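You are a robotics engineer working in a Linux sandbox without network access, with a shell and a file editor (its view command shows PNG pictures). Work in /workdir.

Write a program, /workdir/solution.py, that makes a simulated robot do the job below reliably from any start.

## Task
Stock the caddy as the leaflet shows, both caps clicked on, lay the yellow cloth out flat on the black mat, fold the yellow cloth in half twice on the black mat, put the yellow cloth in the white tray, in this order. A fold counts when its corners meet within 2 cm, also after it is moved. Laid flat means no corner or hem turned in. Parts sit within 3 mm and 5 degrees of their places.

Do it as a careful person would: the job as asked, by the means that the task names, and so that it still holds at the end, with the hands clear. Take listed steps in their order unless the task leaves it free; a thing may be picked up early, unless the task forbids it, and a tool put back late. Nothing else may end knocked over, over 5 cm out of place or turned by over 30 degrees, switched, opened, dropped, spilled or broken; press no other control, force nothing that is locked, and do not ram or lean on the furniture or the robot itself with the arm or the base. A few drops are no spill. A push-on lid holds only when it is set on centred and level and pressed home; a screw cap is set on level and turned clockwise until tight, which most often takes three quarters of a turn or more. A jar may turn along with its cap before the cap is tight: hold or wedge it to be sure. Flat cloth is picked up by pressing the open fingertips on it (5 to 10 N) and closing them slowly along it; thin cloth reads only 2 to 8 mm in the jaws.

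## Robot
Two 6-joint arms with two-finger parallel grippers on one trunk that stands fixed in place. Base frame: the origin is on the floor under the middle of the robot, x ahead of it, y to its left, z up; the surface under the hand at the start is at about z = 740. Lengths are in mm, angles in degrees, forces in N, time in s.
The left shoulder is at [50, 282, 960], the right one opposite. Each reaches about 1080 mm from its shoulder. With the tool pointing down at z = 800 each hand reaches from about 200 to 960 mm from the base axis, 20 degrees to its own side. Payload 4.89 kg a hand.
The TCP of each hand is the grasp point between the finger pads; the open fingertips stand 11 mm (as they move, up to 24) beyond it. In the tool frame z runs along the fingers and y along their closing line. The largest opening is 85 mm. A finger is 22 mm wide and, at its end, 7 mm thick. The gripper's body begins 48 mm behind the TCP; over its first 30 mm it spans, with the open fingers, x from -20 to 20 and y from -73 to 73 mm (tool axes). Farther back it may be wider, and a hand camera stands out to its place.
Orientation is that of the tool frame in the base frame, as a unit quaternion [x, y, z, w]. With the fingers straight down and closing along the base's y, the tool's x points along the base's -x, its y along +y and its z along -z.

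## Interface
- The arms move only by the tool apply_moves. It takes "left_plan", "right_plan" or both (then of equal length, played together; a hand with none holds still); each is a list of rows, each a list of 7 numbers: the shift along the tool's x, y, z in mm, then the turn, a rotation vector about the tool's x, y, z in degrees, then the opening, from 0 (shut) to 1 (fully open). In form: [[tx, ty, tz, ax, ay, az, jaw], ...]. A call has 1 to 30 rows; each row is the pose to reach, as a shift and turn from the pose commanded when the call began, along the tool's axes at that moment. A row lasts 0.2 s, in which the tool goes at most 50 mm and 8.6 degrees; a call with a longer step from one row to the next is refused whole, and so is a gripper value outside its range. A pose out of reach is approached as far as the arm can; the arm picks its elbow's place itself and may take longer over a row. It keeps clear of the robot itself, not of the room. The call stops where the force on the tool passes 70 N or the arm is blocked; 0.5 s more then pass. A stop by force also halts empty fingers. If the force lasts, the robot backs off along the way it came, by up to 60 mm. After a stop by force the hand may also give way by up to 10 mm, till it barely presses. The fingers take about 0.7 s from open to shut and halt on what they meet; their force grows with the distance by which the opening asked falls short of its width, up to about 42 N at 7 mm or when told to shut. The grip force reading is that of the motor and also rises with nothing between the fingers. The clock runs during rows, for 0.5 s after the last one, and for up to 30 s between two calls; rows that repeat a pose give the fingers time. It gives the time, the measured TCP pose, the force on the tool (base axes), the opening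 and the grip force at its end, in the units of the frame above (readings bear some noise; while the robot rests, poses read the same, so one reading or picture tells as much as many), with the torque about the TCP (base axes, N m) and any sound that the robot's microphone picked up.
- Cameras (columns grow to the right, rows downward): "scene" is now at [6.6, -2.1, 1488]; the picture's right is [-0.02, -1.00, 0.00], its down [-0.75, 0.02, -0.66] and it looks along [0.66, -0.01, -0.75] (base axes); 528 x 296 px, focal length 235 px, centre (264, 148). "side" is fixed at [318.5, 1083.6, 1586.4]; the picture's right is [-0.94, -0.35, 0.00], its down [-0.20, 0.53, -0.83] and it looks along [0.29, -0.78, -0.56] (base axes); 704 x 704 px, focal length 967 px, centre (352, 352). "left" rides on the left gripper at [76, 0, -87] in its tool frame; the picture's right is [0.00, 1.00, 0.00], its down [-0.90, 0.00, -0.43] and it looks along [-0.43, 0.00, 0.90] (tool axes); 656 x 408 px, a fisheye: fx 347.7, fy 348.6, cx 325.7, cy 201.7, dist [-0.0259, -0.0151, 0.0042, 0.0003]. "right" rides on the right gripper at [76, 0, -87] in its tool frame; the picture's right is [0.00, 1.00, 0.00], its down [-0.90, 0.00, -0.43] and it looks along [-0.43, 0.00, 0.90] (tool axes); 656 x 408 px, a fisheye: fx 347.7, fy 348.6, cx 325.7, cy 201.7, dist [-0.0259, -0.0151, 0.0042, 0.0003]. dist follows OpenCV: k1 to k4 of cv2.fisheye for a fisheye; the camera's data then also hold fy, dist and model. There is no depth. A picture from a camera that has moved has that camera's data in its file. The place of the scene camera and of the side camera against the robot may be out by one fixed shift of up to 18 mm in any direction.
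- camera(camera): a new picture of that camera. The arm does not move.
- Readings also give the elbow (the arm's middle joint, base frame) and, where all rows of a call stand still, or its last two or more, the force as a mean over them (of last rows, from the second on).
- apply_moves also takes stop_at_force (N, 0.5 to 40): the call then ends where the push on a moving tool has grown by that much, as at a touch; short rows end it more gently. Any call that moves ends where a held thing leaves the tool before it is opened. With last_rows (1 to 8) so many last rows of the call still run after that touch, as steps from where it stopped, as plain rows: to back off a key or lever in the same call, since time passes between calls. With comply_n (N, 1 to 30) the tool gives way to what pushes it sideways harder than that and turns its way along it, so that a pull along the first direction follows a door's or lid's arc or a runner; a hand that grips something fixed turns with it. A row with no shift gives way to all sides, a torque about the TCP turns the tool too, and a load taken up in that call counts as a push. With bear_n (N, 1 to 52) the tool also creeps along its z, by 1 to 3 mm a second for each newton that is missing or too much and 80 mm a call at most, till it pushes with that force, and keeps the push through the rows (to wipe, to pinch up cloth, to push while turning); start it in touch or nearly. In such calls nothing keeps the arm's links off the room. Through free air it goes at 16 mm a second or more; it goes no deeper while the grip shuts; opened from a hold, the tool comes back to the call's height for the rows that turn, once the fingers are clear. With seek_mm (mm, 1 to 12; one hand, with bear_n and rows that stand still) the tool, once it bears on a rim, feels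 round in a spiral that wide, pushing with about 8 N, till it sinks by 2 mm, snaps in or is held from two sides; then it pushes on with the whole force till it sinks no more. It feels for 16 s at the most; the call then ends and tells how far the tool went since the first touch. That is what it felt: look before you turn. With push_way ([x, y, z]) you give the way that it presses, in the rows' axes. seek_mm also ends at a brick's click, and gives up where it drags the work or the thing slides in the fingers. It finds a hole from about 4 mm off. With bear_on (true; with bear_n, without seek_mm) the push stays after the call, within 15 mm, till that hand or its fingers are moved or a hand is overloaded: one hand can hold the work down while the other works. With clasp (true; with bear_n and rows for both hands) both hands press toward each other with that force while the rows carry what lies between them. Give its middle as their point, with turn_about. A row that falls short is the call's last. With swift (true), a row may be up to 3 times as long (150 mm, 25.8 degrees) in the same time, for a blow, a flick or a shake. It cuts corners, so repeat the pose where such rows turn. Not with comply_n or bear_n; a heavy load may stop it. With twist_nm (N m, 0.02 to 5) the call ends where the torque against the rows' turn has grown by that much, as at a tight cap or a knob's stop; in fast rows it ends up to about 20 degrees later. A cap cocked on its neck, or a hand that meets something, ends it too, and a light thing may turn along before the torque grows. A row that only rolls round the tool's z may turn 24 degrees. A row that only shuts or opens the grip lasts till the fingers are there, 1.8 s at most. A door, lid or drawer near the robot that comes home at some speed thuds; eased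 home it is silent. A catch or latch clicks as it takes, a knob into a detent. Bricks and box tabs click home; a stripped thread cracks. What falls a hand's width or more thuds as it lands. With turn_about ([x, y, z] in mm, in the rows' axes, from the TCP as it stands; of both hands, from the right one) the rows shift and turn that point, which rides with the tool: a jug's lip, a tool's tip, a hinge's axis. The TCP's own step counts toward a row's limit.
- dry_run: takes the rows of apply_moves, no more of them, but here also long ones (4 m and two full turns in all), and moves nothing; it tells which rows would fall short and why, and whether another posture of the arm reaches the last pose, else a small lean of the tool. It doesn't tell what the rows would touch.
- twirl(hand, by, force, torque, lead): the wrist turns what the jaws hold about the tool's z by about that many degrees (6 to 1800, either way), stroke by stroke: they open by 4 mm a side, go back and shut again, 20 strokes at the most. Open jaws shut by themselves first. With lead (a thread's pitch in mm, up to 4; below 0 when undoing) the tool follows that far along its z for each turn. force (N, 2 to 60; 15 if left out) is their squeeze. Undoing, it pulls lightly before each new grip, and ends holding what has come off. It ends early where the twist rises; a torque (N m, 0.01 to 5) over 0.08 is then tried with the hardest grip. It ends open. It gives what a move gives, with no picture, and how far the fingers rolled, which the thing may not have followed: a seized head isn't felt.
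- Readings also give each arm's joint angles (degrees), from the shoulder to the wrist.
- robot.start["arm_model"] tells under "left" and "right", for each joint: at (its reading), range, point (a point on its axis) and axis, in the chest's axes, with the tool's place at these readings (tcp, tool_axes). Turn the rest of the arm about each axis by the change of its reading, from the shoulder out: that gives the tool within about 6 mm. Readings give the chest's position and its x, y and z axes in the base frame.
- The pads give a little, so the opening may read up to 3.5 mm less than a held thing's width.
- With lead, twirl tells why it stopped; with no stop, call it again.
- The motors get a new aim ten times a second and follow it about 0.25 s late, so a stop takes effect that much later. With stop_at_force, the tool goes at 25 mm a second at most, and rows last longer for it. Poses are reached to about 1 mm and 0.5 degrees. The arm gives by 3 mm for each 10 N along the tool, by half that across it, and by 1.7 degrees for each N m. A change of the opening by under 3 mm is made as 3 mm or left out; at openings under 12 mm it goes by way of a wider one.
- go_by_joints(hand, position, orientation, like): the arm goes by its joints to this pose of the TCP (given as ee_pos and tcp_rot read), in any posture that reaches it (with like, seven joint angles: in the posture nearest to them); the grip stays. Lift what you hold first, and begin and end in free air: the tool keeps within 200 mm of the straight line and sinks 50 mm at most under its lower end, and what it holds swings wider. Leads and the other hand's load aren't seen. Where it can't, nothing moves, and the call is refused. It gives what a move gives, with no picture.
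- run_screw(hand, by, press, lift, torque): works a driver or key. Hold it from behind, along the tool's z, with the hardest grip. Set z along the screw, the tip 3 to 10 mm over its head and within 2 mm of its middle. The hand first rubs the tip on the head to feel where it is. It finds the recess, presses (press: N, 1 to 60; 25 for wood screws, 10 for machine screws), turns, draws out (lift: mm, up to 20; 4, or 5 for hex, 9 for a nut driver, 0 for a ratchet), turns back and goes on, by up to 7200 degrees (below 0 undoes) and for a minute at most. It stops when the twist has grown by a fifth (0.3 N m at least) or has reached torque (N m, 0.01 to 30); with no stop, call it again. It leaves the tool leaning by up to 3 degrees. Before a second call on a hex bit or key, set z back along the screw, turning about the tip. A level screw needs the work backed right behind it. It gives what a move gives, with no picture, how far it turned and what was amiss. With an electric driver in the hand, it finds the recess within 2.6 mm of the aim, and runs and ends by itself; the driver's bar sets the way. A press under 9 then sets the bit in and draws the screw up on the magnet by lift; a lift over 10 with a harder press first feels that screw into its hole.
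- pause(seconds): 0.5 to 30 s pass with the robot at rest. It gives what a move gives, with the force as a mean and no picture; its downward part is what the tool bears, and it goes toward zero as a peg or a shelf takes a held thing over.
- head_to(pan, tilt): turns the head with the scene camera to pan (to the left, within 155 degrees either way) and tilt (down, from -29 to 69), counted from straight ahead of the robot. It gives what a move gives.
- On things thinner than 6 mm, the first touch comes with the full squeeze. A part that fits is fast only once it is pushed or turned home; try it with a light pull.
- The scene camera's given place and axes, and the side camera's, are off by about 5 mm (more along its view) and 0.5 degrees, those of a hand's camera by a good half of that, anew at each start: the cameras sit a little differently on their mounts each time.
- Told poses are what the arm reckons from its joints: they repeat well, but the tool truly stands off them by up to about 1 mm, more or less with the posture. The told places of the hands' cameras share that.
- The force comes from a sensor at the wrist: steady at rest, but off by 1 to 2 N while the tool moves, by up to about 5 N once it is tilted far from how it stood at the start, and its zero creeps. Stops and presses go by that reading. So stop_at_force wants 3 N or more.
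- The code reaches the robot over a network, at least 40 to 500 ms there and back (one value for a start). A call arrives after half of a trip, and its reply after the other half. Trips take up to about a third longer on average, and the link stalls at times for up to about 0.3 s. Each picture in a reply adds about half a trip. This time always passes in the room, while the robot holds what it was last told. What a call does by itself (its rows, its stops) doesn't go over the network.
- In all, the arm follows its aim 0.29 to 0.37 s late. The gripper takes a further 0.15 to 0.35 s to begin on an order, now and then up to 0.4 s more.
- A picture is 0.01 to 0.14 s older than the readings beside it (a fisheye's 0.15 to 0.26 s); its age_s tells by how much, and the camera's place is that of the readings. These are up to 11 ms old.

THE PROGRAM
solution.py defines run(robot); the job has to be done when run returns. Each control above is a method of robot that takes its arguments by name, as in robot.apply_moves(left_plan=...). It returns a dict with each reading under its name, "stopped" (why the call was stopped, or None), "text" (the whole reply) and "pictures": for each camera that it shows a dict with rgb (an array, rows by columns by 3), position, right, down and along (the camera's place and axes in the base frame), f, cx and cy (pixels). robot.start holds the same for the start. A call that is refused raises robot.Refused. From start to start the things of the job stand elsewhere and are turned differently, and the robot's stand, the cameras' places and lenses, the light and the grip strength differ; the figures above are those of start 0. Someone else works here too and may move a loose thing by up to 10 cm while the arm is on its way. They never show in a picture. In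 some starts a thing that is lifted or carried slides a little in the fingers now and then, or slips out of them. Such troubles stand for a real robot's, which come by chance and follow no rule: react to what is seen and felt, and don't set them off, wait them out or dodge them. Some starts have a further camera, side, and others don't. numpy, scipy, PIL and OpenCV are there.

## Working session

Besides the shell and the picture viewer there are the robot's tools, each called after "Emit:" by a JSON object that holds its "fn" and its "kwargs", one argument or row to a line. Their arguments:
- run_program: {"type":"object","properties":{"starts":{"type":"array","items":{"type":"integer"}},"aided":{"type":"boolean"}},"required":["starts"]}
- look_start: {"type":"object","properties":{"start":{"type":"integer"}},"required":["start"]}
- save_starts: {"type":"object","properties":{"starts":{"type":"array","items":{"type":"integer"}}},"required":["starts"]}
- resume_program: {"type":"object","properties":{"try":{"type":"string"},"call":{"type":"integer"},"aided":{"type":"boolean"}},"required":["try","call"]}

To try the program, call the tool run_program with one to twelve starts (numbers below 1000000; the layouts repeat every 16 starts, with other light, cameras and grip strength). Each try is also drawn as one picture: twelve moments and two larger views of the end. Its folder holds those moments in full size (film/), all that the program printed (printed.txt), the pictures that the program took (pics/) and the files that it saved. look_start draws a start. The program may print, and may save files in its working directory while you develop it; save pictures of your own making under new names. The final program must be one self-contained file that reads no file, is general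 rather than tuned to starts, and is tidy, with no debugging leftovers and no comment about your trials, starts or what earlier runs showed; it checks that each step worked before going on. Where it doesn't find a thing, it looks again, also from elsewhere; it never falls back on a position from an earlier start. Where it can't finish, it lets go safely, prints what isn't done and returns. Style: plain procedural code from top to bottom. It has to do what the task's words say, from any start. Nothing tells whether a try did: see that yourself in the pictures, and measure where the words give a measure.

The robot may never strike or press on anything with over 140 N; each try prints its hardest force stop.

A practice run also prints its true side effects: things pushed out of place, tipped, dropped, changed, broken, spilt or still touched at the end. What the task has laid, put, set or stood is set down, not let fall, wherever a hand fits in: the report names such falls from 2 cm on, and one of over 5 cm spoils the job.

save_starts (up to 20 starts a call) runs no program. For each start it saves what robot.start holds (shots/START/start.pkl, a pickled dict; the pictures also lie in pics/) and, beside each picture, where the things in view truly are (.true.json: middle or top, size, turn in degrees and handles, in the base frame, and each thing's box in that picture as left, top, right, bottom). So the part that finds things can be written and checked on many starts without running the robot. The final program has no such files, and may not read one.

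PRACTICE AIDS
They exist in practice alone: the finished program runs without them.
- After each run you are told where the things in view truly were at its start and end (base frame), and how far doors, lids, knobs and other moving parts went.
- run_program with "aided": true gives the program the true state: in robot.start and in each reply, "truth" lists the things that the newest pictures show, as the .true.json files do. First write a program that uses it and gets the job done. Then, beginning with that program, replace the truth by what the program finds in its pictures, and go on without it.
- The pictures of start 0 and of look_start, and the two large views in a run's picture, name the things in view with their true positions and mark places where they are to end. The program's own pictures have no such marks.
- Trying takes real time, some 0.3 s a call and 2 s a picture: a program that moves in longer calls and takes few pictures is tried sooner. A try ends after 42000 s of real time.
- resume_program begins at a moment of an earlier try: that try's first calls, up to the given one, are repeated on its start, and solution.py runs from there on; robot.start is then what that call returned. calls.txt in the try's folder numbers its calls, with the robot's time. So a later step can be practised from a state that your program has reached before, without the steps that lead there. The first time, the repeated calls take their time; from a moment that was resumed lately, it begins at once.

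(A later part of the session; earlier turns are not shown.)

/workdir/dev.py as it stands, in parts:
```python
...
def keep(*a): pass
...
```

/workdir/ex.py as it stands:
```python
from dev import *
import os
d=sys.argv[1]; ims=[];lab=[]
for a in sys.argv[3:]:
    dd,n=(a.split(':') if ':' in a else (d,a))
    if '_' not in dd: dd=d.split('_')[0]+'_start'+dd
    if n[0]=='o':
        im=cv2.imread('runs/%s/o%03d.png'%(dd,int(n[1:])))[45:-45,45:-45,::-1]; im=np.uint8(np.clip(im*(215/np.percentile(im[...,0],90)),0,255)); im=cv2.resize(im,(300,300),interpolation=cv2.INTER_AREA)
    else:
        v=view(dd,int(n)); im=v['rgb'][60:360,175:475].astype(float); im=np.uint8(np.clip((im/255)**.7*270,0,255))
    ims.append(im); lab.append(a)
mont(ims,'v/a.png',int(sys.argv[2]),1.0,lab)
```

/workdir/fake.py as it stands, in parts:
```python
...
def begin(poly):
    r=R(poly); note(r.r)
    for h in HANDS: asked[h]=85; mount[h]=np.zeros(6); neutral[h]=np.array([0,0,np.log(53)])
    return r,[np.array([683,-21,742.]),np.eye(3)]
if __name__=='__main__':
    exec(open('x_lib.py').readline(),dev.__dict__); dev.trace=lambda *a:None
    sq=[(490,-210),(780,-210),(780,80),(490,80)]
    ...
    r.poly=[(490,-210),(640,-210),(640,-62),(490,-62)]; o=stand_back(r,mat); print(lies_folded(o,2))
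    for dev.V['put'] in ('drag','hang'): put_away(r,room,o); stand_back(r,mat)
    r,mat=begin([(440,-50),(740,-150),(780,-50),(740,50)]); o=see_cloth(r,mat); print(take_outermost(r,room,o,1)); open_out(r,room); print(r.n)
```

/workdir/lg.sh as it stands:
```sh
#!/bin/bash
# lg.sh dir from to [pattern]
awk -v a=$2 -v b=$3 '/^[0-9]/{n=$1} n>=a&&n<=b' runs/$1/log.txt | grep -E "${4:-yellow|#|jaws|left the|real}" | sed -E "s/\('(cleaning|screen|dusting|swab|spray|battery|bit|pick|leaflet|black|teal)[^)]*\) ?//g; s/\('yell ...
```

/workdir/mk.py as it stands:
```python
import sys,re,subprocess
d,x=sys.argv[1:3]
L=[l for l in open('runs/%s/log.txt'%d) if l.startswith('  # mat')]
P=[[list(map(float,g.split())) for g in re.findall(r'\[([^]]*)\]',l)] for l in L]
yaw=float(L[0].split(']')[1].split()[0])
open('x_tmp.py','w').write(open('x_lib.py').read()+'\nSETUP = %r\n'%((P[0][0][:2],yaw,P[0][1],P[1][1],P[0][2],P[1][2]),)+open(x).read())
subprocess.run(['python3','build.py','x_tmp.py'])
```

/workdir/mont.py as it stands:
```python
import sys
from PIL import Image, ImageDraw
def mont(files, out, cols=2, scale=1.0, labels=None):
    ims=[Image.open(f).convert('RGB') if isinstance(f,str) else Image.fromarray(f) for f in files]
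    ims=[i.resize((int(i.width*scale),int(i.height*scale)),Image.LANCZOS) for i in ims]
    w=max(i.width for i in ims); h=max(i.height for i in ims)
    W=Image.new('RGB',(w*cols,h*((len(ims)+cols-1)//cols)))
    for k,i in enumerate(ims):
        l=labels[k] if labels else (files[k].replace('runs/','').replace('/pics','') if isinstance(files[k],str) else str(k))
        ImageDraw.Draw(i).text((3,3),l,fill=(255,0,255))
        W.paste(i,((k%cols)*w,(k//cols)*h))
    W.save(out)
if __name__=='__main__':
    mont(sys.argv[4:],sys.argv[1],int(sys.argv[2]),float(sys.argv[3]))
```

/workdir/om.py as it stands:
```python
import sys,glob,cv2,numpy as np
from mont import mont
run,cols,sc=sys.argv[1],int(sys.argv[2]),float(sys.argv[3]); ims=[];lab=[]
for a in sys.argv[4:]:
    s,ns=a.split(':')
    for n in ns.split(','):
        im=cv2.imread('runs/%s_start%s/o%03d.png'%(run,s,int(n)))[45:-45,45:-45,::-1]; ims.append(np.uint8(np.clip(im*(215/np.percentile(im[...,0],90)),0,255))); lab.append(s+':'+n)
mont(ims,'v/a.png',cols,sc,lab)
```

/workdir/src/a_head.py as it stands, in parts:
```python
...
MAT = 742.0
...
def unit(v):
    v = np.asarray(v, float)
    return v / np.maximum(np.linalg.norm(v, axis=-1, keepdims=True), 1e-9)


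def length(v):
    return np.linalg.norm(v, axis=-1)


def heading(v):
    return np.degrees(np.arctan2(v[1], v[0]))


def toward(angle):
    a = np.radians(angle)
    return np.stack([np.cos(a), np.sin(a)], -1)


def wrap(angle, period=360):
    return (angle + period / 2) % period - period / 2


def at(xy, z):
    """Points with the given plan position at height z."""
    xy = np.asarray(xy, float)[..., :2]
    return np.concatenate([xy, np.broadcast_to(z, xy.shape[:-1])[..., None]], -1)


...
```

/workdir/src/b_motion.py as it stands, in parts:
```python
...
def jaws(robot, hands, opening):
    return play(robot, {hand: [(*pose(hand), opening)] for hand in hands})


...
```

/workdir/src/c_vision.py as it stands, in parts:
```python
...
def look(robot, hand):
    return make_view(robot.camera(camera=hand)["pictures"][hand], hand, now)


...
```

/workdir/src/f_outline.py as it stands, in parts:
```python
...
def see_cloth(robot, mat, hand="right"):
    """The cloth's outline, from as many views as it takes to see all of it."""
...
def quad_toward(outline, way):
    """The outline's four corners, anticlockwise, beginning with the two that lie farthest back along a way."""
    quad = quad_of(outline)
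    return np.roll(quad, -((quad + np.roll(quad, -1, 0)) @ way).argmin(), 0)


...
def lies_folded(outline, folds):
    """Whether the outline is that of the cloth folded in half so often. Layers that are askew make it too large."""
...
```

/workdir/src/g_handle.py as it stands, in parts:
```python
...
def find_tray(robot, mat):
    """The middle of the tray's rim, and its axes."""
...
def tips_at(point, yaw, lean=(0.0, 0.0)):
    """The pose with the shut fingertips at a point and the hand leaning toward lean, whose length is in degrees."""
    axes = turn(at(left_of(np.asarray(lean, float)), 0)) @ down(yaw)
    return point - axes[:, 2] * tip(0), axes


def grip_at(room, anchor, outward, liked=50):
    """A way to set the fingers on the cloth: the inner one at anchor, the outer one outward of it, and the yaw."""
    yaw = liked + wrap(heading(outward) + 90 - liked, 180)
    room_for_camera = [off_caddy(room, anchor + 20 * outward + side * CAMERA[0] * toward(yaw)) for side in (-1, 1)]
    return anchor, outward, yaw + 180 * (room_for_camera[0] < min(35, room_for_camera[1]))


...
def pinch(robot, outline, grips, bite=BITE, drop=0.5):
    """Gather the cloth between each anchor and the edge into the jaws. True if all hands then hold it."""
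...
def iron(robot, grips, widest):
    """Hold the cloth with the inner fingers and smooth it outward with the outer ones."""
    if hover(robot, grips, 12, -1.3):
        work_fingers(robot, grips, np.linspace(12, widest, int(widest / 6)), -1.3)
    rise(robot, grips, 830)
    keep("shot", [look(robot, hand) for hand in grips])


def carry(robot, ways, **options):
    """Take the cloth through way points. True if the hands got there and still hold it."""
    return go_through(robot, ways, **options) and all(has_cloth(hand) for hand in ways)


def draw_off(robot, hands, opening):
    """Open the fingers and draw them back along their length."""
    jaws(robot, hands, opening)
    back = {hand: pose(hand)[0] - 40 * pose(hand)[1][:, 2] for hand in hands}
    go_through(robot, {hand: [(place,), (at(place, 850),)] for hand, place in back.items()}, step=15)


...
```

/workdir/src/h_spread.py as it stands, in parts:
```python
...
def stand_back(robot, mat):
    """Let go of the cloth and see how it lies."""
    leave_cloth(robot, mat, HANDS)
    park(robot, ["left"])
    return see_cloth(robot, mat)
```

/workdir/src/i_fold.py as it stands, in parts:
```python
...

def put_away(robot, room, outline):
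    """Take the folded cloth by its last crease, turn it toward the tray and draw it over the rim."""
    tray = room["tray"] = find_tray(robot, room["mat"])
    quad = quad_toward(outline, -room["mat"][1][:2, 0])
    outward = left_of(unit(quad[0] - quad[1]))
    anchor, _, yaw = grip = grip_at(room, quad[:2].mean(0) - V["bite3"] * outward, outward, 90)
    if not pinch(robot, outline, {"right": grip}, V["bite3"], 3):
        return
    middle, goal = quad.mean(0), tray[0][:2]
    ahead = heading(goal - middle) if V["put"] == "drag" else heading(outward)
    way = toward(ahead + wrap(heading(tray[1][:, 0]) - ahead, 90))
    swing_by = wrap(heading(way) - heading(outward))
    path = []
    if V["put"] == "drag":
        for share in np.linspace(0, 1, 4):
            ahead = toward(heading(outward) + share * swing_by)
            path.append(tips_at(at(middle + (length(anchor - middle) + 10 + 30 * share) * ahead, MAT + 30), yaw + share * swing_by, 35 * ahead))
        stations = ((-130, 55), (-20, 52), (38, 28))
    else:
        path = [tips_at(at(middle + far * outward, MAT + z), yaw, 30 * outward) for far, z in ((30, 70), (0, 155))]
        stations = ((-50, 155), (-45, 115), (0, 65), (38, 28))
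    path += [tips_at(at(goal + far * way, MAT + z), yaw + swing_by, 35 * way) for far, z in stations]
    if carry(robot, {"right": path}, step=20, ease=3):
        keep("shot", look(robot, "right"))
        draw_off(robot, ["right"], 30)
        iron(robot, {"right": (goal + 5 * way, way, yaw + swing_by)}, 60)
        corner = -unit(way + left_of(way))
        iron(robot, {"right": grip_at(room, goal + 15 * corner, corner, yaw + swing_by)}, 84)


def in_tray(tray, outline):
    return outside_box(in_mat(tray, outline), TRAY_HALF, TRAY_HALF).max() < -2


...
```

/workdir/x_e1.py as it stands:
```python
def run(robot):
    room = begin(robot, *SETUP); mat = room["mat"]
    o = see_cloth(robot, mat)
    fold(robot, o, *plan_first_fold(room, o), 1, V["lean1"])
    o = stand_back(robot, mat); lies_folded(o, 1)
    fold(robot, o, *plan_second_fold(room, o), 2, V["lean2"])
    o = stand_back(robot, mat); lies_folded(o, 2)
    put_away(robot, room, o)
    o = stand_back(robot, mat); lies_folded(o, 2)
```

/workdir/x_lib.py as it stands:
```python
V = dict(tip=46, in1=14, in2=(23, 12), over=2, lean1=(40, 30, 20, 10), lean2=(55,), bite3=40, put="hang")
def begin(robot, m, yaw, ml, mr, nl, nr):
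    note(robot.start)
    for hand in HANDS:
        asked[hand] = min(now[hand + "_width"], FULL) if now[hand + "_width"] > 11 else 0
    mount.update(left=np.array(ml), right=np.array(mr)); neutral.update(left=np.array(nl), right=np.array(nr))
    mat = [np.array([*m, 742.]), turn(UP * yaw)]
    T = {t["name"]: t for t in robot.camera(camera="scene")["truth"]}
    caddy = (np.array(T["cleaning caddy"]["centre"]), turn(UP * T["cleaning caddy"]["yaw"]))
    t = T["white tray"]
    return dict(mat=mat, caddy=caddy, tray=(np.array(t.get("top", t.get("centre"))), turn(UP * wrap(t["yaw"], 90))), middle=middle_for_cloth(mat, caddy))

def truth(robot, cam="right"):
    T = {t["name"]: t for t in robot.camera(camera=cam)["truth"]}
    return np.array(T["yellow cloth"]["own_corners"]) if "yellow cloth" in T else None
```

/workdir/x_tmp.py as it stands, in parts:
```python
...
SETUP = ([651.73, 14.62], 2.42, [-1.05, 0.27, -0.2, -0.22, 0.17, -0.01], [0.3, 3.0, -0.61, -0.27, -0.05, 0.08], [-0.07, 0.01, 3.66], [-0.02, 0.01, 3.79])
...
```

View /workdir/v/a.png

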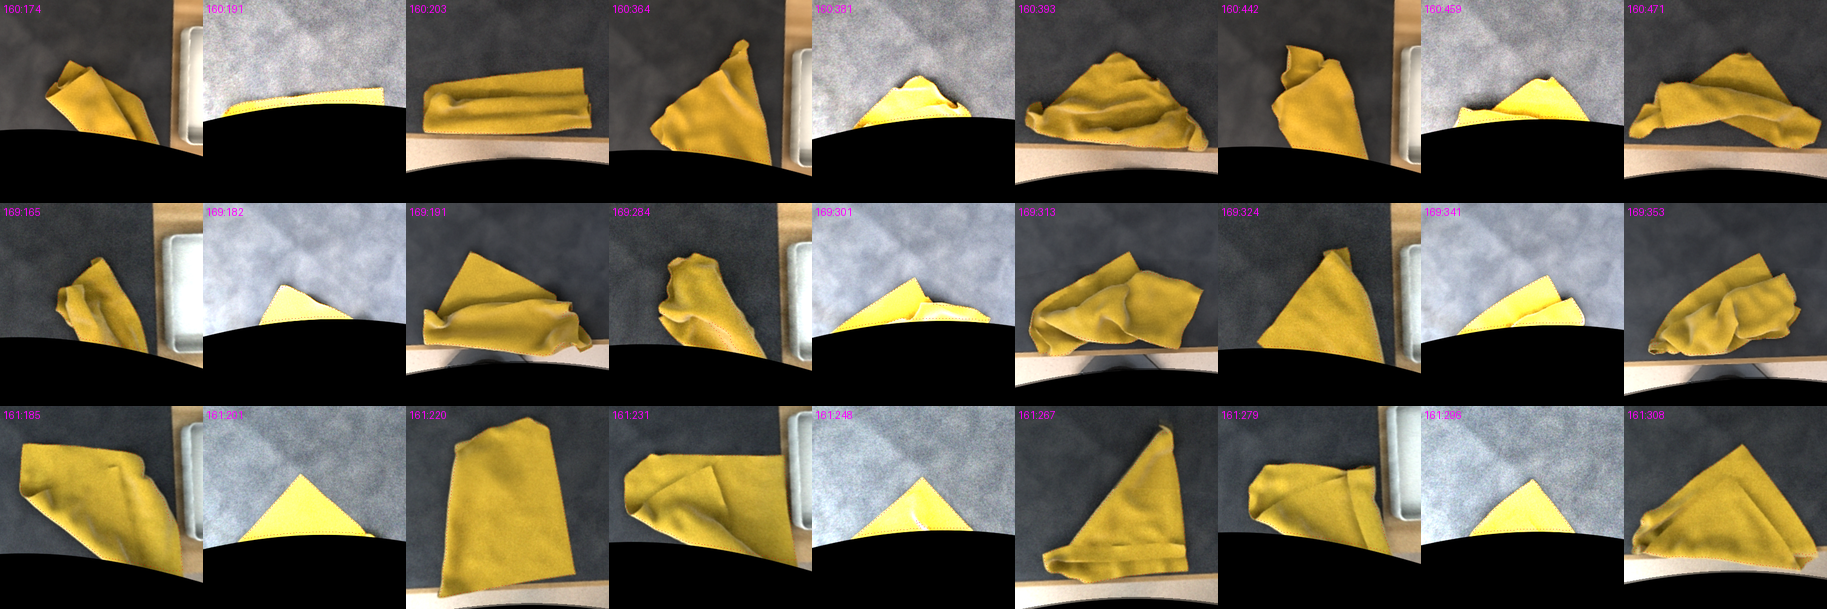

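```bash
cd /workdir && cat > t11.py <<'E'
import re,glob,sys,numpy as np
for d in sorted(glob.glob('runs/%s_*'%sys.argv[1])):
    L=open(d+'/log.txt').read().splitlines(); n=0
    for i,l in enumerate(L):
        if l[0].isdigit(): n=l.split()[0]
        if '# TRUE' in l and float(l.split(']] ')[1].split()[0])>=0.96:
            c=np.array(eval(l[l.index('[['):l.index(']]')+2])); f=next((x for x in L[i:i+4] if 'flat?' in x),''); do=next((x.split()[2] for x in L[i:i+8] if '# DO' in x),'')
            pl=next((x[9:] for x in L[i:i+4] if '# plan' in x),'')
            print(d[14:],n,l.split(']] ')[1].split()[0],'z',(c[:,2]-743).tolist(),re.sub(r'\s+',' ',re.sub(r'(?<!0)\.\d*|(?<=\d0)\.\d*|(?<=[\[ -]0)\.\d*(?=[\] ])(?! \[)','',f[10:])),do,pl.replace('.0','') if re.search('[1-9]',pl) else '')
E
python3 t11.py 037
```

```text
162 301 0.98 z [3, 4, 12, 10] 1 [289 296 287 290 ] [0 2 1 4] [ 2 10 3 4] iron 
162 314 0.98 z [3, 4, 12, 9] 1 [290 297 286 290 ] [0 2 0 4] [2 5 2 4] fold1 
163 210 0.97 z [13, 30, 2, 0] 1 [291 295 293 287 ] [1 0 1 1] [17 4 4 0] hem 
163 230 1.00 z [0, 0, 2, 13] 1 [295 292 295 295] [0 1 0 0] [4 4 2 6] hem [0, 12, 0, 0]
163 250 0.98 z [5, 16, 3, 0] 1 [292 293 298 289] [1 1 0 0 ] [6 2 4 3] hem [0, 0, 12, 0]
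163 270 1.00 z [9, 0, 2, 13] 1 [294 289 295 288] [0 0 0 0] [1 4 2 5 ] hem [0, 0, 13, 0]
163 290 0.98 z [4, 16, 0, 0] 1 [294 293 298 287] [1 1 0 0] [5 1 4 1] hem [0, 0, 11, 0]
163 310 1.00 z [6, 0, 3, 12] 1 [294 293 298 288] [0 0 1 0] [3 1 1 6] open [0, 5, 0, 0]
164 231 1.00 z [0, 0, 13, 0] 1 [293 289 296 294] [2 0 1 0] [2 4 7 5] fold1 
165 225 1.00 z [11, 21, 0, 13] 1 [294 297 293 287] [1 0 0 0] [ 5 7 24 2] iron 
165 238 1.00 z [11, 15, 0, 13] 1 [294 296 292 288] [1 0 1 1] [4 8 6 2] hem 
165 258 1.00 z [0, 0, 10, 0] 1 [293 296 296 292] [0 1 0 0] [3 7 7 3] fold1 
166 268 0.99 z [9, 9, 10, 3] 1 [294 297 292 292] [0 0 0 0 ] [11 3 11 4] iron 
166 289 1.00 z [9, 9, 9, 0] 1 [295 293 294 295] [1 1 2 1] [11 2 7 4] hem 
166 309 1.00 z [11, 5, 0, 8] 1 [291 299 291 291] [0 0 0 2 ] [ 6 10 3 3] iron 
166 322 0.99 z [11, 5, 0, 6] 1 [290 299 292 291] [0 1 0 2 ] [7 6 4 3] fold1 
166 543 0.98 z [7, 0, 0, 10] 1 [289 293 293 294 ] [1 0 1 1 ] [4 7 4 6] fold1 
168 242 0.97 z [12, 0, 7, 22] 1 [286 297 300 282] [1 0 1 5] [ 2 22 2 26] iron 
168 263 0.98 z [12, 0, 6, 22] 1 [292 296 297 290 ] [0 0 1 1] [ 1 17 2 22] hem 
168 283 1.00 z [0, 24, 0, 0] 1 [296 294 296 294] [1 0 1 0] [19 3 8 4] iron 
168 296 1.00 z [0, 23, 0, 0] 1 [295 295 296 295 ] [1 0 1 0] [16 3 7 5] hem 
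168 316 1.00 z [5, 0, 8, 19] 1 [293 290 299 292 ] [2 0 0 1] [ 2 13 3 3] iron 
168 329 1.00 z [5, 0, 8, 21] 1 [292 290 298 292] [2 0 0 0] [ 1 11 3 2] hem 
168 349 0.99 z [0, 19, 0, 0] 1 [289 284 299 295] [1 0 0 0] [17 7 6 6] iron 
168 454 0.96 z [11, 9, 0, 0] 1 [293 297 293 278] [1 0 0 1] [16 11 6 7] iron 
168 475 0.97 z [6, 23, 0, 0] 1 [292 296 293 286] [2 0 0 0] [13 4 6 7] hem 
168 495 0.97 z [0, 0, 6, 18] 1 [290 294 298 286] [1 1 1 0] [ 2 10 8 2] iron 
168 508 0.98 z [0, 0, 6, 17] 1 [290 295 299 286] [2 0 1 1] [2 9 8 2] hem 
168 528 0.99 z [16, 19, 0, 0] 1 [295 286 298 287] [2 0 0 1] [11 4 7 5] iron 
168 541 0.99 z [16, 18, 0, 0] 1 [294 286 298 291] [3 0 0 0] [11 3 7 6] hem 
168 561 1.00 z [0, 0, 8, 16] 1 [293 292 300 290] [0 0 0 0] [ 4 11 7 3] iron 
168 574 0.99 z [0, 0, 8, 16] 1 [291 296 298 290 ] [0 0 0 0] [ 3 12 6 3] hem 
168 594 1.00 z [13, 18, 0, 0] 1 [295 292 297 282 ] [1 0 0 0] [6 4 8 5] fold1 
170 216 1.00 z [9, 12, 8, 0] 1 [291 296 296 290] [0 1 1 0] [4 4 5 1] fold1 
171 338 0.97 z [4, 0, 6, 4] 1 [291 295 294 285] [1 0 1 1] [3 6 1 8] iron 
171 351 0.97 z [4, 0, 6, 4] 1 [293 295 294 285] [1 0 1 1] [4 6 2 5] fold1 
```

```bash
cd /workdir && for s in 168 163; do grep -B3 -A0 TRUE runs/037_start$s/log.txt | awk '/^[0-9]/{n=$1} /TRUE/{print n,$0}' | grep -E ' (0.9[6-9]|1.00) ' | sed 's/, /,/g; s/gaps.*//; s/# TRUE//'; done; python3 ex.py 037_start168 6 o263 $(awk '$1>263 && $1<284 && /CAM/ && /pinch/{print $1}' runs/037_start168/log.txt) o283 o296 $(awk '$1>296 && $1<317 && /CAM/ && /pinch/{print $1}' runs/037_start168/log.txt) o316 $(awk '$1>283 && $1<363 && /CAM/ && /iron/{print $1}' runs/037_start168/log.txt) o329 o349 o362
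```

```text
242    [[762,-79,755],[728,183,743],[465,207,750],[487,-57,765]] 0.97 765.00 
263    [[768,-71,755],[736,191,743],[472,217,749],[484,-62,765]] 0.98 765.00 
283    [[527,-72,743],[486,208,767],[753,279,743],[815,-5,743]] 1.00 767.00 
296    [[527,-72,743],[478,210,766],[753,279,743],[815,-5,743]] 1.00 766.00 
316    [[799,-56,748],[769,239,743],[476,210,751],[519,-69,762]] 1.00 762.00 
329    [[799,-56,748],[769,239,743],[476,210,751],[517,-71,764]] 1.00 764.00 
349    [[527,-78,743],[496,209,762],[769,253,743],[800,-43,743]] 0.99 762.00 
454    [[489,-74,754],[496,183,752],[741,237,743],[776,-49,743]] 0.96 756.00 
475    [[484,-80,749],[470,201,766],[740,237,743],[776,-49,743]] 0.97 766.00 
495    [[801,-48,743],[765,243,743],[474,208,749],[518,-74,761]] 0.97 761.00 
508    [[801,-48,743],[765,243,743],[474,208,749],[515,-76,760]] 0.98 760.00 
528    [[521,-78,759],[487,210,762],[760,251,743],[801,-42,743]] 0.99 762.00 
541    [[522,-78,759],[482,209,761],[760,251,743],[801,-42,743]] 0.99 761.00 
561    [[798,-57,743],[771,238,743],[478,210,751],[516,-76,759]] 1.00 759.00 
574    [[775,-81,743],[747,215,743],[456,183,751],[495,-106,759]] 0.99 759.00 
594    [[511,-81,756],[495,212,761],[772,239,743],[798,-55,743]] 1.00 761.00 
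210    [[728,204,756],[466,135,773],[508,-133,745],[796,-77,743]] 0.97 773.00 
230    [[494,132,743],[789,151,743],[805,-139,745],[518,-159,756]] 1.00 756.00 
250    [[769,167,748],[485,126,759],[518,-162,746],[807,-126,743]] 0.98 759.00 
270    [[480,130,752],[769,162,743],[804,-129,745],[519,-161,756]] 1.00 756.00 
290    [[768,170,747],[487,125,759],[515,-165,743],[807,-125,743]] 0.98 759.00 
310    [[481,127,749],[770,160,743],[806,-133,746],[515,-164,755]] 1.00 755.00 
```

View /workdir/v/a.png

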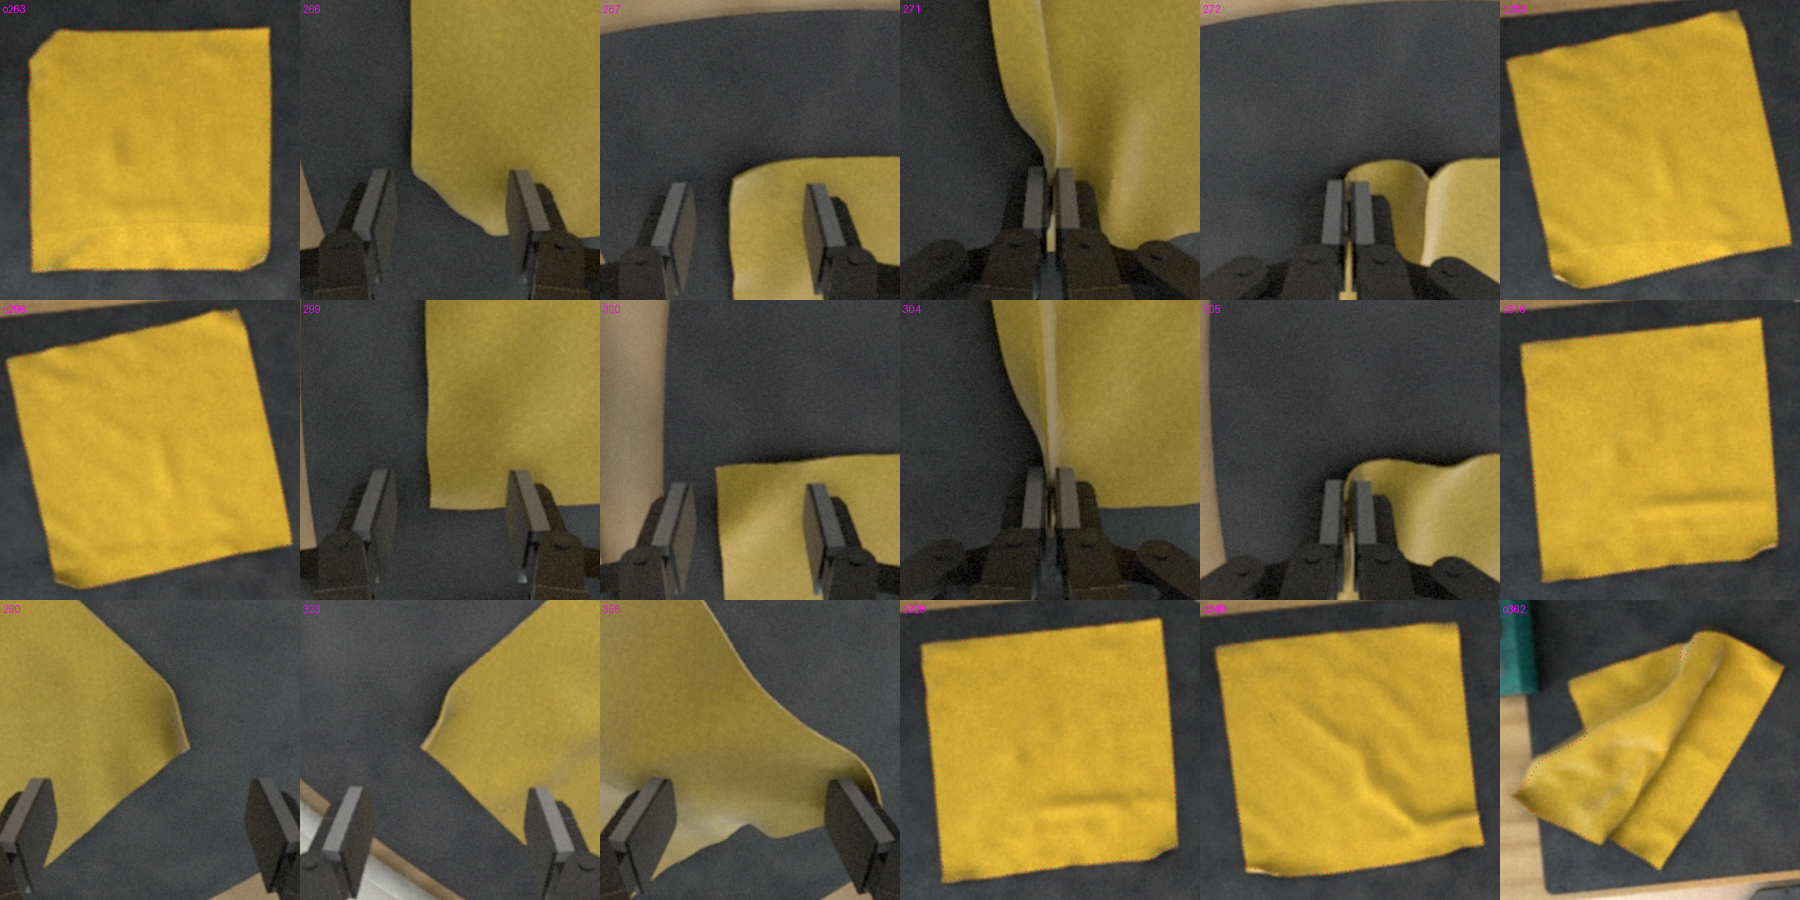

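```bash
cd /workdir && cat > t12.py <<'E'
import re,glob,sys,numpy as np,subprocess
args=[]
for d in sorted(glob.glob('runs/%s_*'%sys.argv[1])):
    L=open(d+'/log.txt').read().splitlines(); n=0; do=None; ns=[]
    for i,l in enumerate(L):
        if l[0].isdigit(): n=l.split()[0]
        if '# DO' in l: do=l.split()[2]; lean=[]
        if '# lean' in l: lean.append(l.split()[2][0]+l.split()[3])
        if '# TRUE' in l and do in('fold1','fold2','tray'):
            c=np.array(eval(l[l.index('[['):l.index(']]')+2])); f=[x for x in L[i:i+3] if 'folded?' in x and x.split()[2]==('1' if do=='fold1' else '2')]
            if do=='fold1':
                c=c[np.argsort(c[:,0])]; out=[]
                for p in (c[:2],c[2:]):
                    k=[np.linalg.norm(prev[:,:2]-q[:2],axis=1).min() for q in p]; b,t=p[np.argsort(k)]
                    out.append('d%s z%d/%d mv%d'%((t-b)[:2].tolist(),b[2]-743,t[2]-743,min(k)))
            else: out=[(c-[*np.median(c[:,:2],0).round().astype(int),743]).tolist()]
            print(d[14:],n,do,*lean,*[str(o).replace(', ',',') for o in out],'|',re.sub(r'\s+',' ',re.sub(r'\.\d*','',f[0][14:])) if f else ''); ns.append(n)
        if '# TRUE' in l: prev=np.array(eval(l[l.index('[['):l.index(']]')+2]))
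    if ns: args.append(d[14:]+':'+','.join(ns))
subprocess.run(['python3','om.py',sys.argv[1],'9','0.55']+args)
E
python3 t12.py 037
```

```text
162 341 fold1 l40 r40 d[-4,17] z0/7 mv2 d[-10,-12] z9/0 mv2 | [-2 0 10 10] 8 10
162 368 fold2 l55 r55 [[1,0,0],[-2,18,4],[-1,-3,6],[7,0,8]] | [-6 3 3 4] 5 6
162 400 tray [[2,3,2],[17,1,7],[-3,-1,6],[-6,-18,5]] | [-2 1 4 11] 6 7
164 258 fold1 l0 r40 d[-5,0] z15/3 mv6 d[1,4] z14/0 mv3 | [0 2 8 9] 4 7
164 285 fold2 l55 r55 [[-9,-2,0],[1,5,22],[-1,1,0],[2,0,1]] | [0 0 1 6] 4 6
164 317 tray [[-26,0,2],[-3,-3,19],[40,0,3],[3,3,2]] | [-21 1 1 3] 16 15
165 285 fold1 l10 r40 d[4,-5] z0/11 mv2 d[1,1] z0/8 mv1 | [0 2 5 9] 3 5
165 312 fold2 l55 r55 [[12,0,20],[-2,2,0],[1,-3,2],[0,0,9]] | [-2 -1 2 4] 3 5
165 344 tray [[6,-5,15],[17,50,2],[-7,-9,2],[-17,6,2]] | [-17 -13 -4 7] 14 6
166 349 fold1 l40 r40 d[4,-5] z0/10 mv3 d[5,6] z10/6 mv2 | [-2 2 5 9] 6 4
166 368 fold2 l55 r55 [[-1,3,0],[0,-2,4],[-6,-3,5],[0,11,11]] | [0 3 3 6 ] 6 8
166 400 tray [[3,-1,2],[1,1,6],[0,4,8],[-9,-22,14]] | [-8 -5 0 19] 7 10
166 570 fold1 l40 r40 d[8,-7] z2/6 mv3 d[4,0] z5/7 mv4 | [-1 1 3 8] 3 5
166 589 fold2 l55 r55 [[-3,6,0],[4,-1,5],[-14,1,7],[10,-1,7]] | [-13 1 5 8] 11 5
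168 621 fold1 l10 r40 d[1,-6] z2/12 mv5 d[0,-7] z0/10 mv3 | [-2 0 8 10] 4 4
168 648 fold2 l55 r55 [[-1,8,0],[1,2,2],[-2,-8,0],[7,-3,20]] | [-0 3 5 10] 10 14
168 680 tray [[16,-3,4],[0,16,2],[-28,4,2],[0,-5,22]] | [-13 -4 1 4] 8 13
170 243 fold1 l40 r40 d[-5,-7] z0/8 mv6 d[-12,-32] z0/0 mv10 | [-6 11 8 8] 7 8
170 270 fold2 l55 r55 [[-4,-12,15],[-4,-4,2],[3,4,0],[8,8,18]] | [-7 5 6 8] 7 10
170 302 tray [[-14,2,17],[-4,6,3],[3,-1,2],[10,-24,16]] | [-3 -0 4 7] 11 12
171 378 fold1 l0 r40 d[-11,10] z17/0 mv5 d[6,3] z0/0 mv3 | [-3 -2 8 11 ] 7 9
171 405 fold2 l55 r55 [[-7,15,0],[1,-2,8],[-2,2,18],[22,-2,9]] | [-5 0 0 5] 3 5
171 437 tray [[14,15,33],[-2,6,34],[2,-6,33],[-24,-6,25]] | [-24 -15 -7 14] 7 10
```

View /workdir/v/a.png

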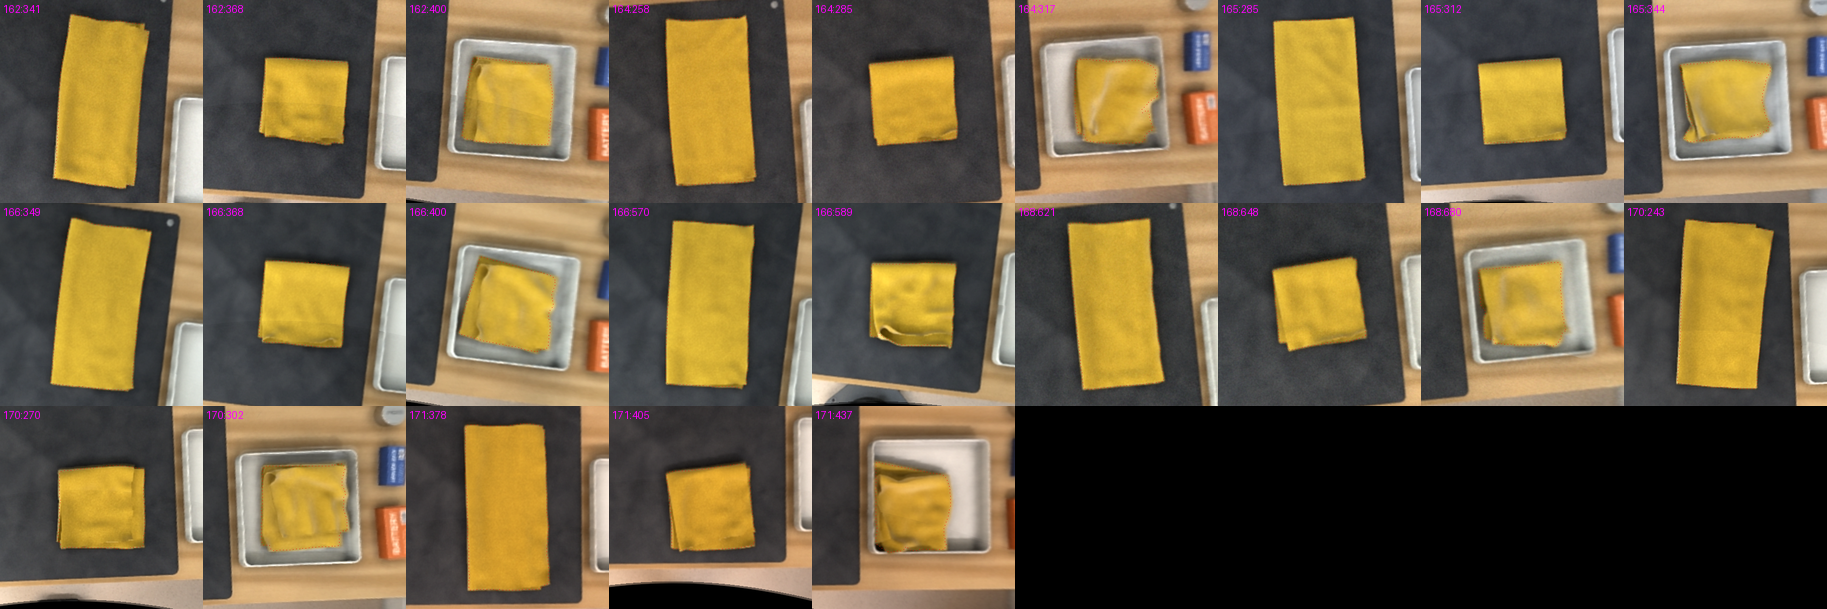

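```bash
cd /workdir && A=""; for p in 162:314:368 170:216:270 171:351:405; do IFS=: read s a b <<<$p; A="$A $(awk -v a=$a -v b=$b -v s=$s '$1>a && $1<b && /CAM/ && !/see_cloth/{k++; if (k<=8 || $3=="right") print s":"$1}' runs/037_start$s/log.txt)"; done; python3 ex.py 037_start162 6 $A; for p in 162:314:341 170:216:243; do IFS=: read s a b <<<$p; ./lg.sh 037_start$s $a $b 'yellow|work_f|carry|levels'| cut -c1-125; done
```

```text
319 pinch/work_fingers 9 t656 7s l [521,81,764] F[-2,2,7] w42.9 g1 r [778,70,764] F[-2,0,8] w42.0 g1  
  # levels [1.13 0.93]
320 pinch/work_fingers 11 t659 15s l [519,62,767] F[1,4,7] w2.1 g4 r [775,50,767] F[-1,2,6] w1.5 g32  
322 CAM left fold/pinch [[471,-193,746],[499,63,766],[782,49,773],[763,-208,752]],0.89,773.0)
324 carry/go_through 15 t664 21s l [489,-180,775] F[2,-1,1] w2.1 g4 r [752,-198,778] F[-3,-1,0] w1.5 g32  
325 CAM left fold_and_put_away/fold [[471,-193,745],[470,-172,768],[759,-197,776],[763,-209,752]],0,776.0)
326 CAM right fold_and_put_away/fold [[471,-193,745],[470,-173,768],[759,-197,776],[763,-209,752]],0,776.0)
331 iron/work_fingers 9 t675 11s l [494,-137,769] F[-1,2,7] w12.0 g0 r [756,-155,769] F[-2,-1,7] w11.7 g0  
  # levels [2.35 2.45]
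332 iron/work_fingers 11 t678 17s l [491,-165,761] F[0,4,6] w68.7 g3 r [753,-184,761] F[0,2,6] w68.7 g3  
334 CAM left fold/iron [[472,-193,743],[468,-176,750],[754,-221,743],[764,-209,752]],0,758.0)
221 pinch/work_fingers 9 t490 5s l [507,115,764] F[-1,1,6] w42.4 g0 r [770,124,765] F[-2,0,7] w42.0 g0  
  # levels [1.13 1.23]
222 pinch/work_fingers 11 t493 10s l [508,95,767] F[0,3,8] w2.8 g10 r [770,104,767] F[-1,3,6] w2.0 g7  
224 CAM left fold/pinch [[778,104,762],[489,95,756],[493,-163,751],[786,-157,743]],0.91,770.0)
226 carry/go_through 15 t500 13s l [506,-150,777] F[1,1,0] w2.8 g9 r [774,-147,777] F[-2,1,0] w2.0 g6  
227 CAM left fold_and_put_away/fold [[782,-138,766],[487,-137,763],[493,-163,751],[786,-157,743]],0.46,774.0)
233 iron/work_fingers 9 t513 7s l [506,-107,769] F[-1,1,7] w12.0 g0 r [774,-104,769] F[-2,0,8] w12.0 g0  
  # levels [2.35 2.35]
234 iron/work_fingers 11 t516 10s l [506,-135,761] F[-1,3,7] w68.8 g3 r [774,-132,761] F[-2,4,6] w68.8 g0  
236 CAM left fold/iron [[771,-202,743],[484,-169,751],[489,-162,743],[783,-170,743]],0.53,758.0)
```

View /workdir/v/a.png

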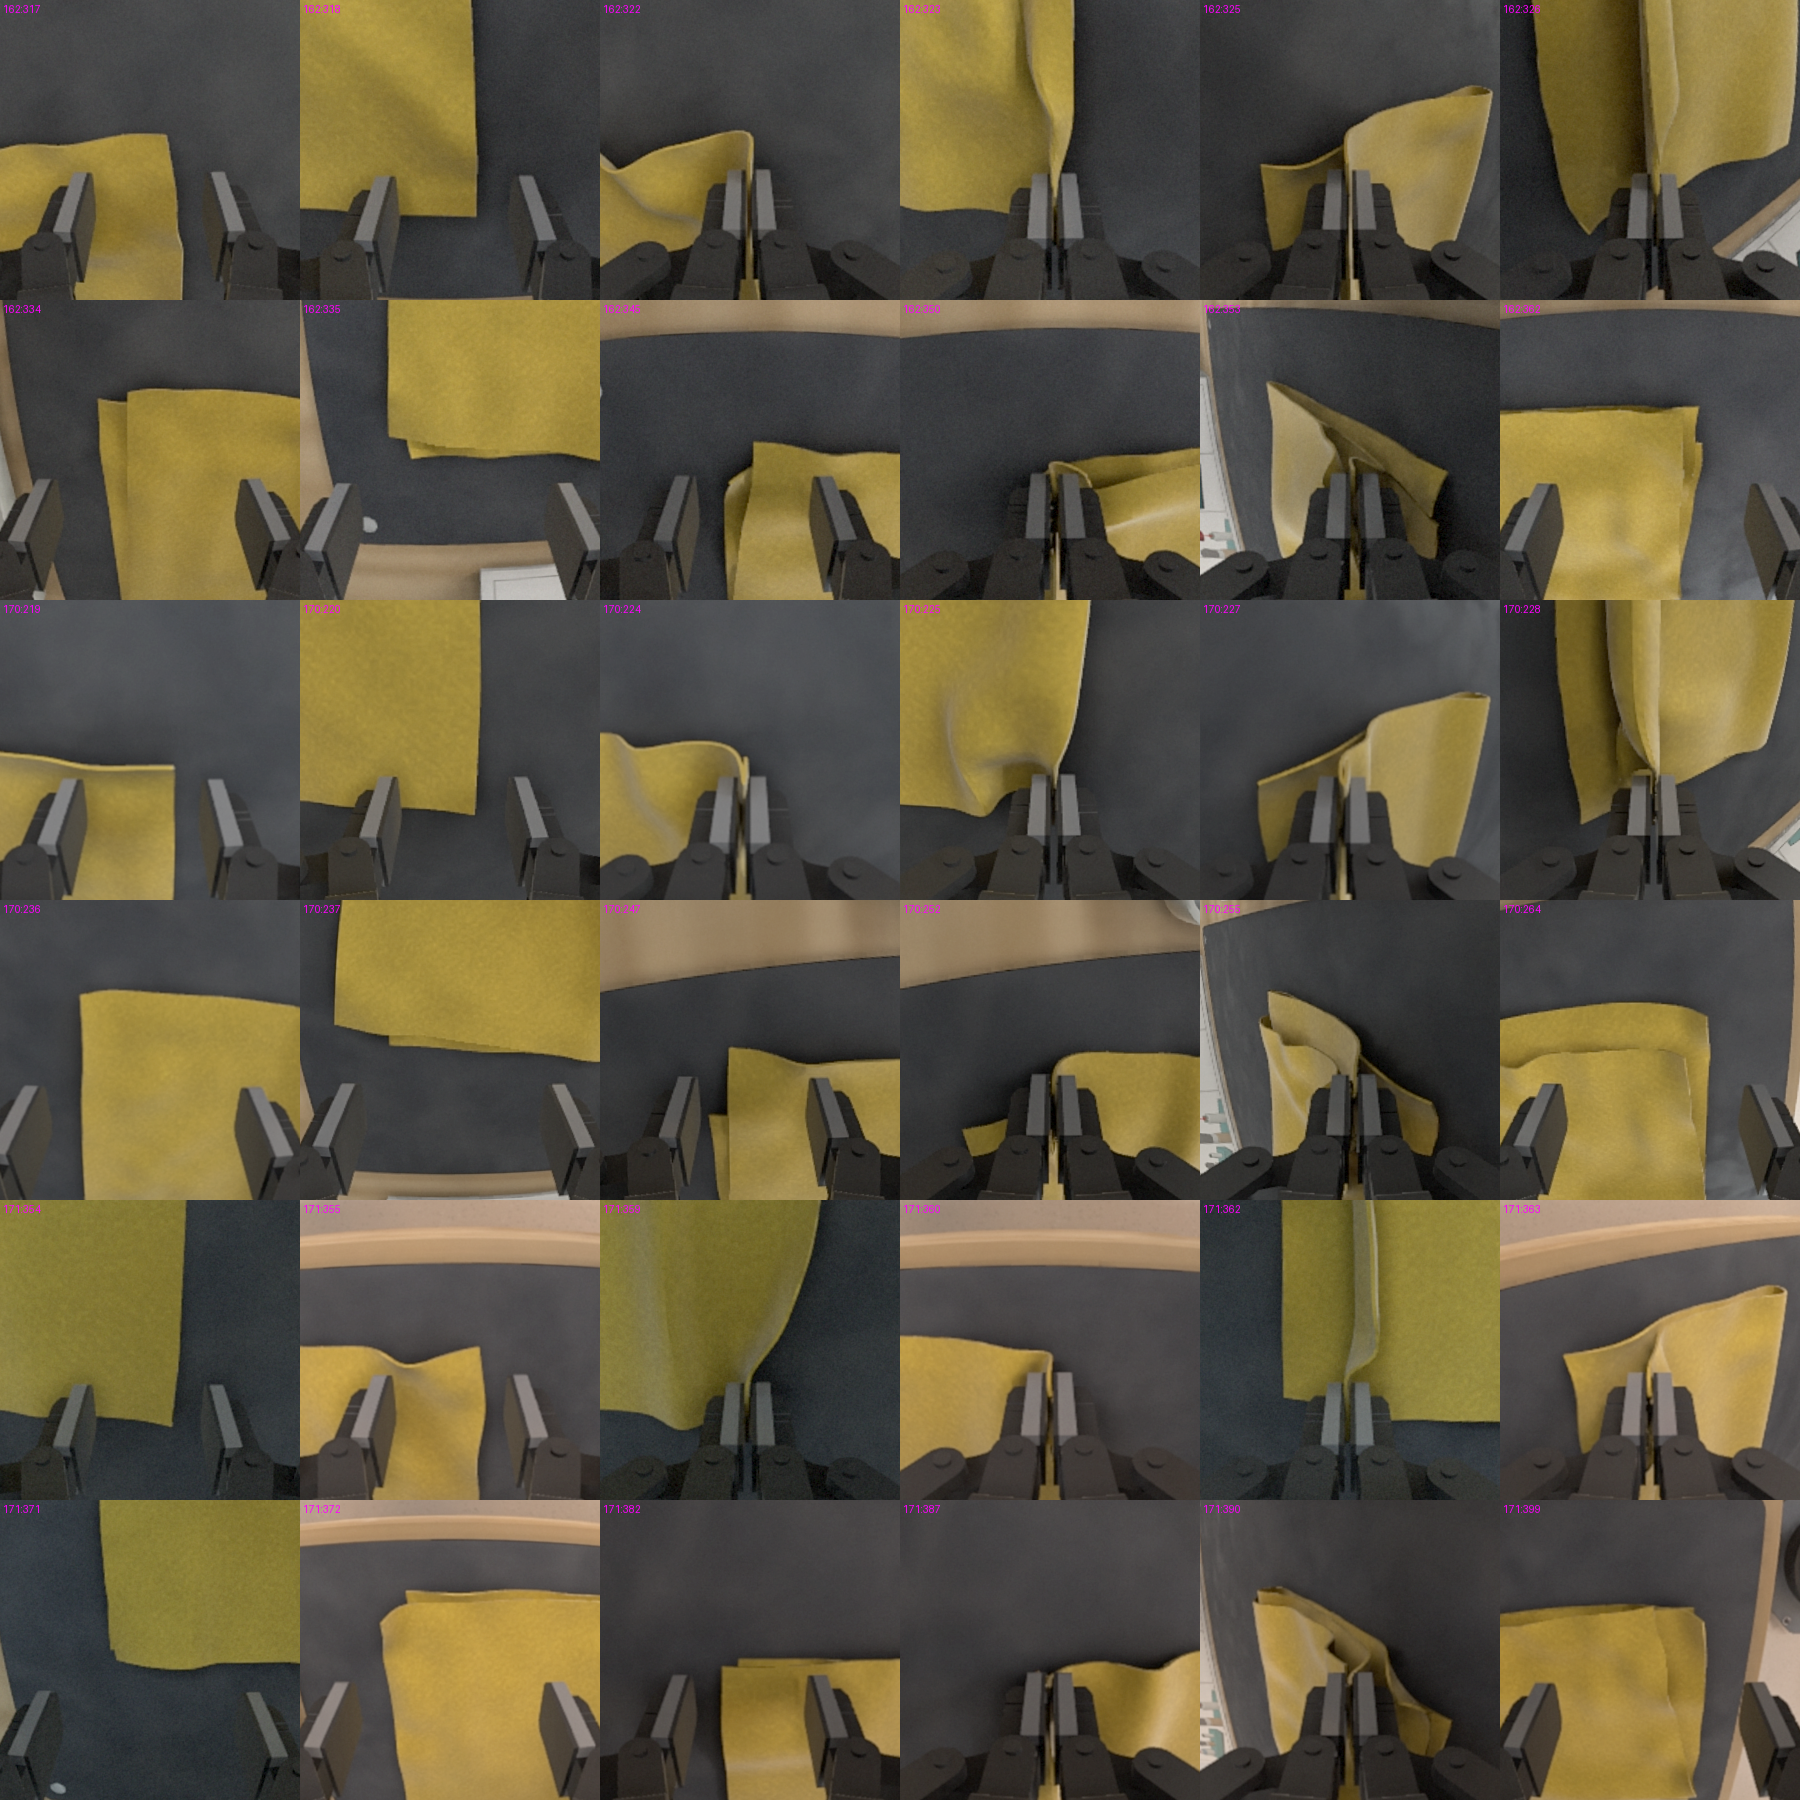

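```bash
cd /workdir && python3 - <<'E'
p='src/i_fold.py'; s=open(p).read()
a=s.index('def put_away'); b=s.index('def in_tray')
s=s[:a]+'''def put_away(robot, room, outline):
    """Take the folded cloth by its four corners, so that they stay together, and lay it in along the tray's diagonal."""
    tray = room["tray"] = find_tray(robot, room["mat"])
    quad = quad_toward(outline, -room["mat"][1][:2, 0])
    middle, outward, bite = quad.mean(0), unit(quad[3] - quad[1]), V["bite3"]
    anchor, _, yaw = grip = grip_at(room, quad[3] - bite * outward, outward, -45)
    if not pinch(robot, outline, {"right": grip}, bite, V["drop3"]):
        return
    way = toward(heading(tray[1][:, 0]) + (45 if V["flip"] else -45))
    last_yaw = yaw + wrap(heading(way) + 180 * V["flip"] - heading(outward))
    far, hanging = length(anchor - middle), length(anchor - quad[1])
    path = [tips_at(at(anchor - back * outward, MAT + z), yaw) for back, z in ((20, 80), (70, hanging + 45))]
    path += [tips_at(at(tray[0][:2] + along * way, MAT + z), last_yaw, lean * way)
             for along, z, lean in ((-90, hanging + 45, 20), (-90, hanging + 5, 20), (-40, hanging - 50, V["lean3"]), (far, 22, V["lean3"]))]
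    if carry(robot, {"right": path}, step=20, ease=3):
        keep("shot", look(robot, "right"))
        jaws(robot, ["right"], 36)
        keep("shot", look(robot, "right"))
        draw_off(robot, ["right"], 36)
        keep("shot", look(robot, "right"))
        iron(robot, {"right": (tray[0][:2] + (far - 32) * way, way, last_yaw)}, 80)


'''+s[b:]
open(p,'w').write(s)
s=open('x_lib.py').read().replace('bite3=40, put="hang")','bite3=48, drop3=4, flip=1, lean3=30)'); open('x_lib.py','w').write(s)
open('x_e1.py','w').write('''def run(robot):
    room = begin(robot, *SETUP); mat = room["mat"]
    o = see_cloth(robot, mat)
    put_away(robot, room, o)
    o = stand_back(robot, mat); lies_folded(o, 2)
''')
E
python3 -c "
from dev import *
o=np.concatenate([np.linspace(a,b,75)[:-1] for a,b in zip([(0,0),(150,0),(150,150),(0,150)],[(150,0),(150,150),(0,150),(0,0)])]); print(quad_toward(o,np.array([-1,0.])))"
sed -i "s/for dev.V\['put'\] in ('drag','hang')/for dev.V['flip'] in (0,1)/" fake.py; python3 fake.py && python3 mk.py 026_start138 x_e1.py; sed -n 162,165p runs/036_start138/calls.txt | cut -c1-100
```

```text
[[150.  -0.]
 [150. 150.]
 [ -0. 150.]
 [  0.  -0.]]
True
True True
True
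True
True
31
1635 lines
162 279.1 s apply_moves
163 279.2 s camera
164 282.2 s apply_moves
165 282.3 s camera
```

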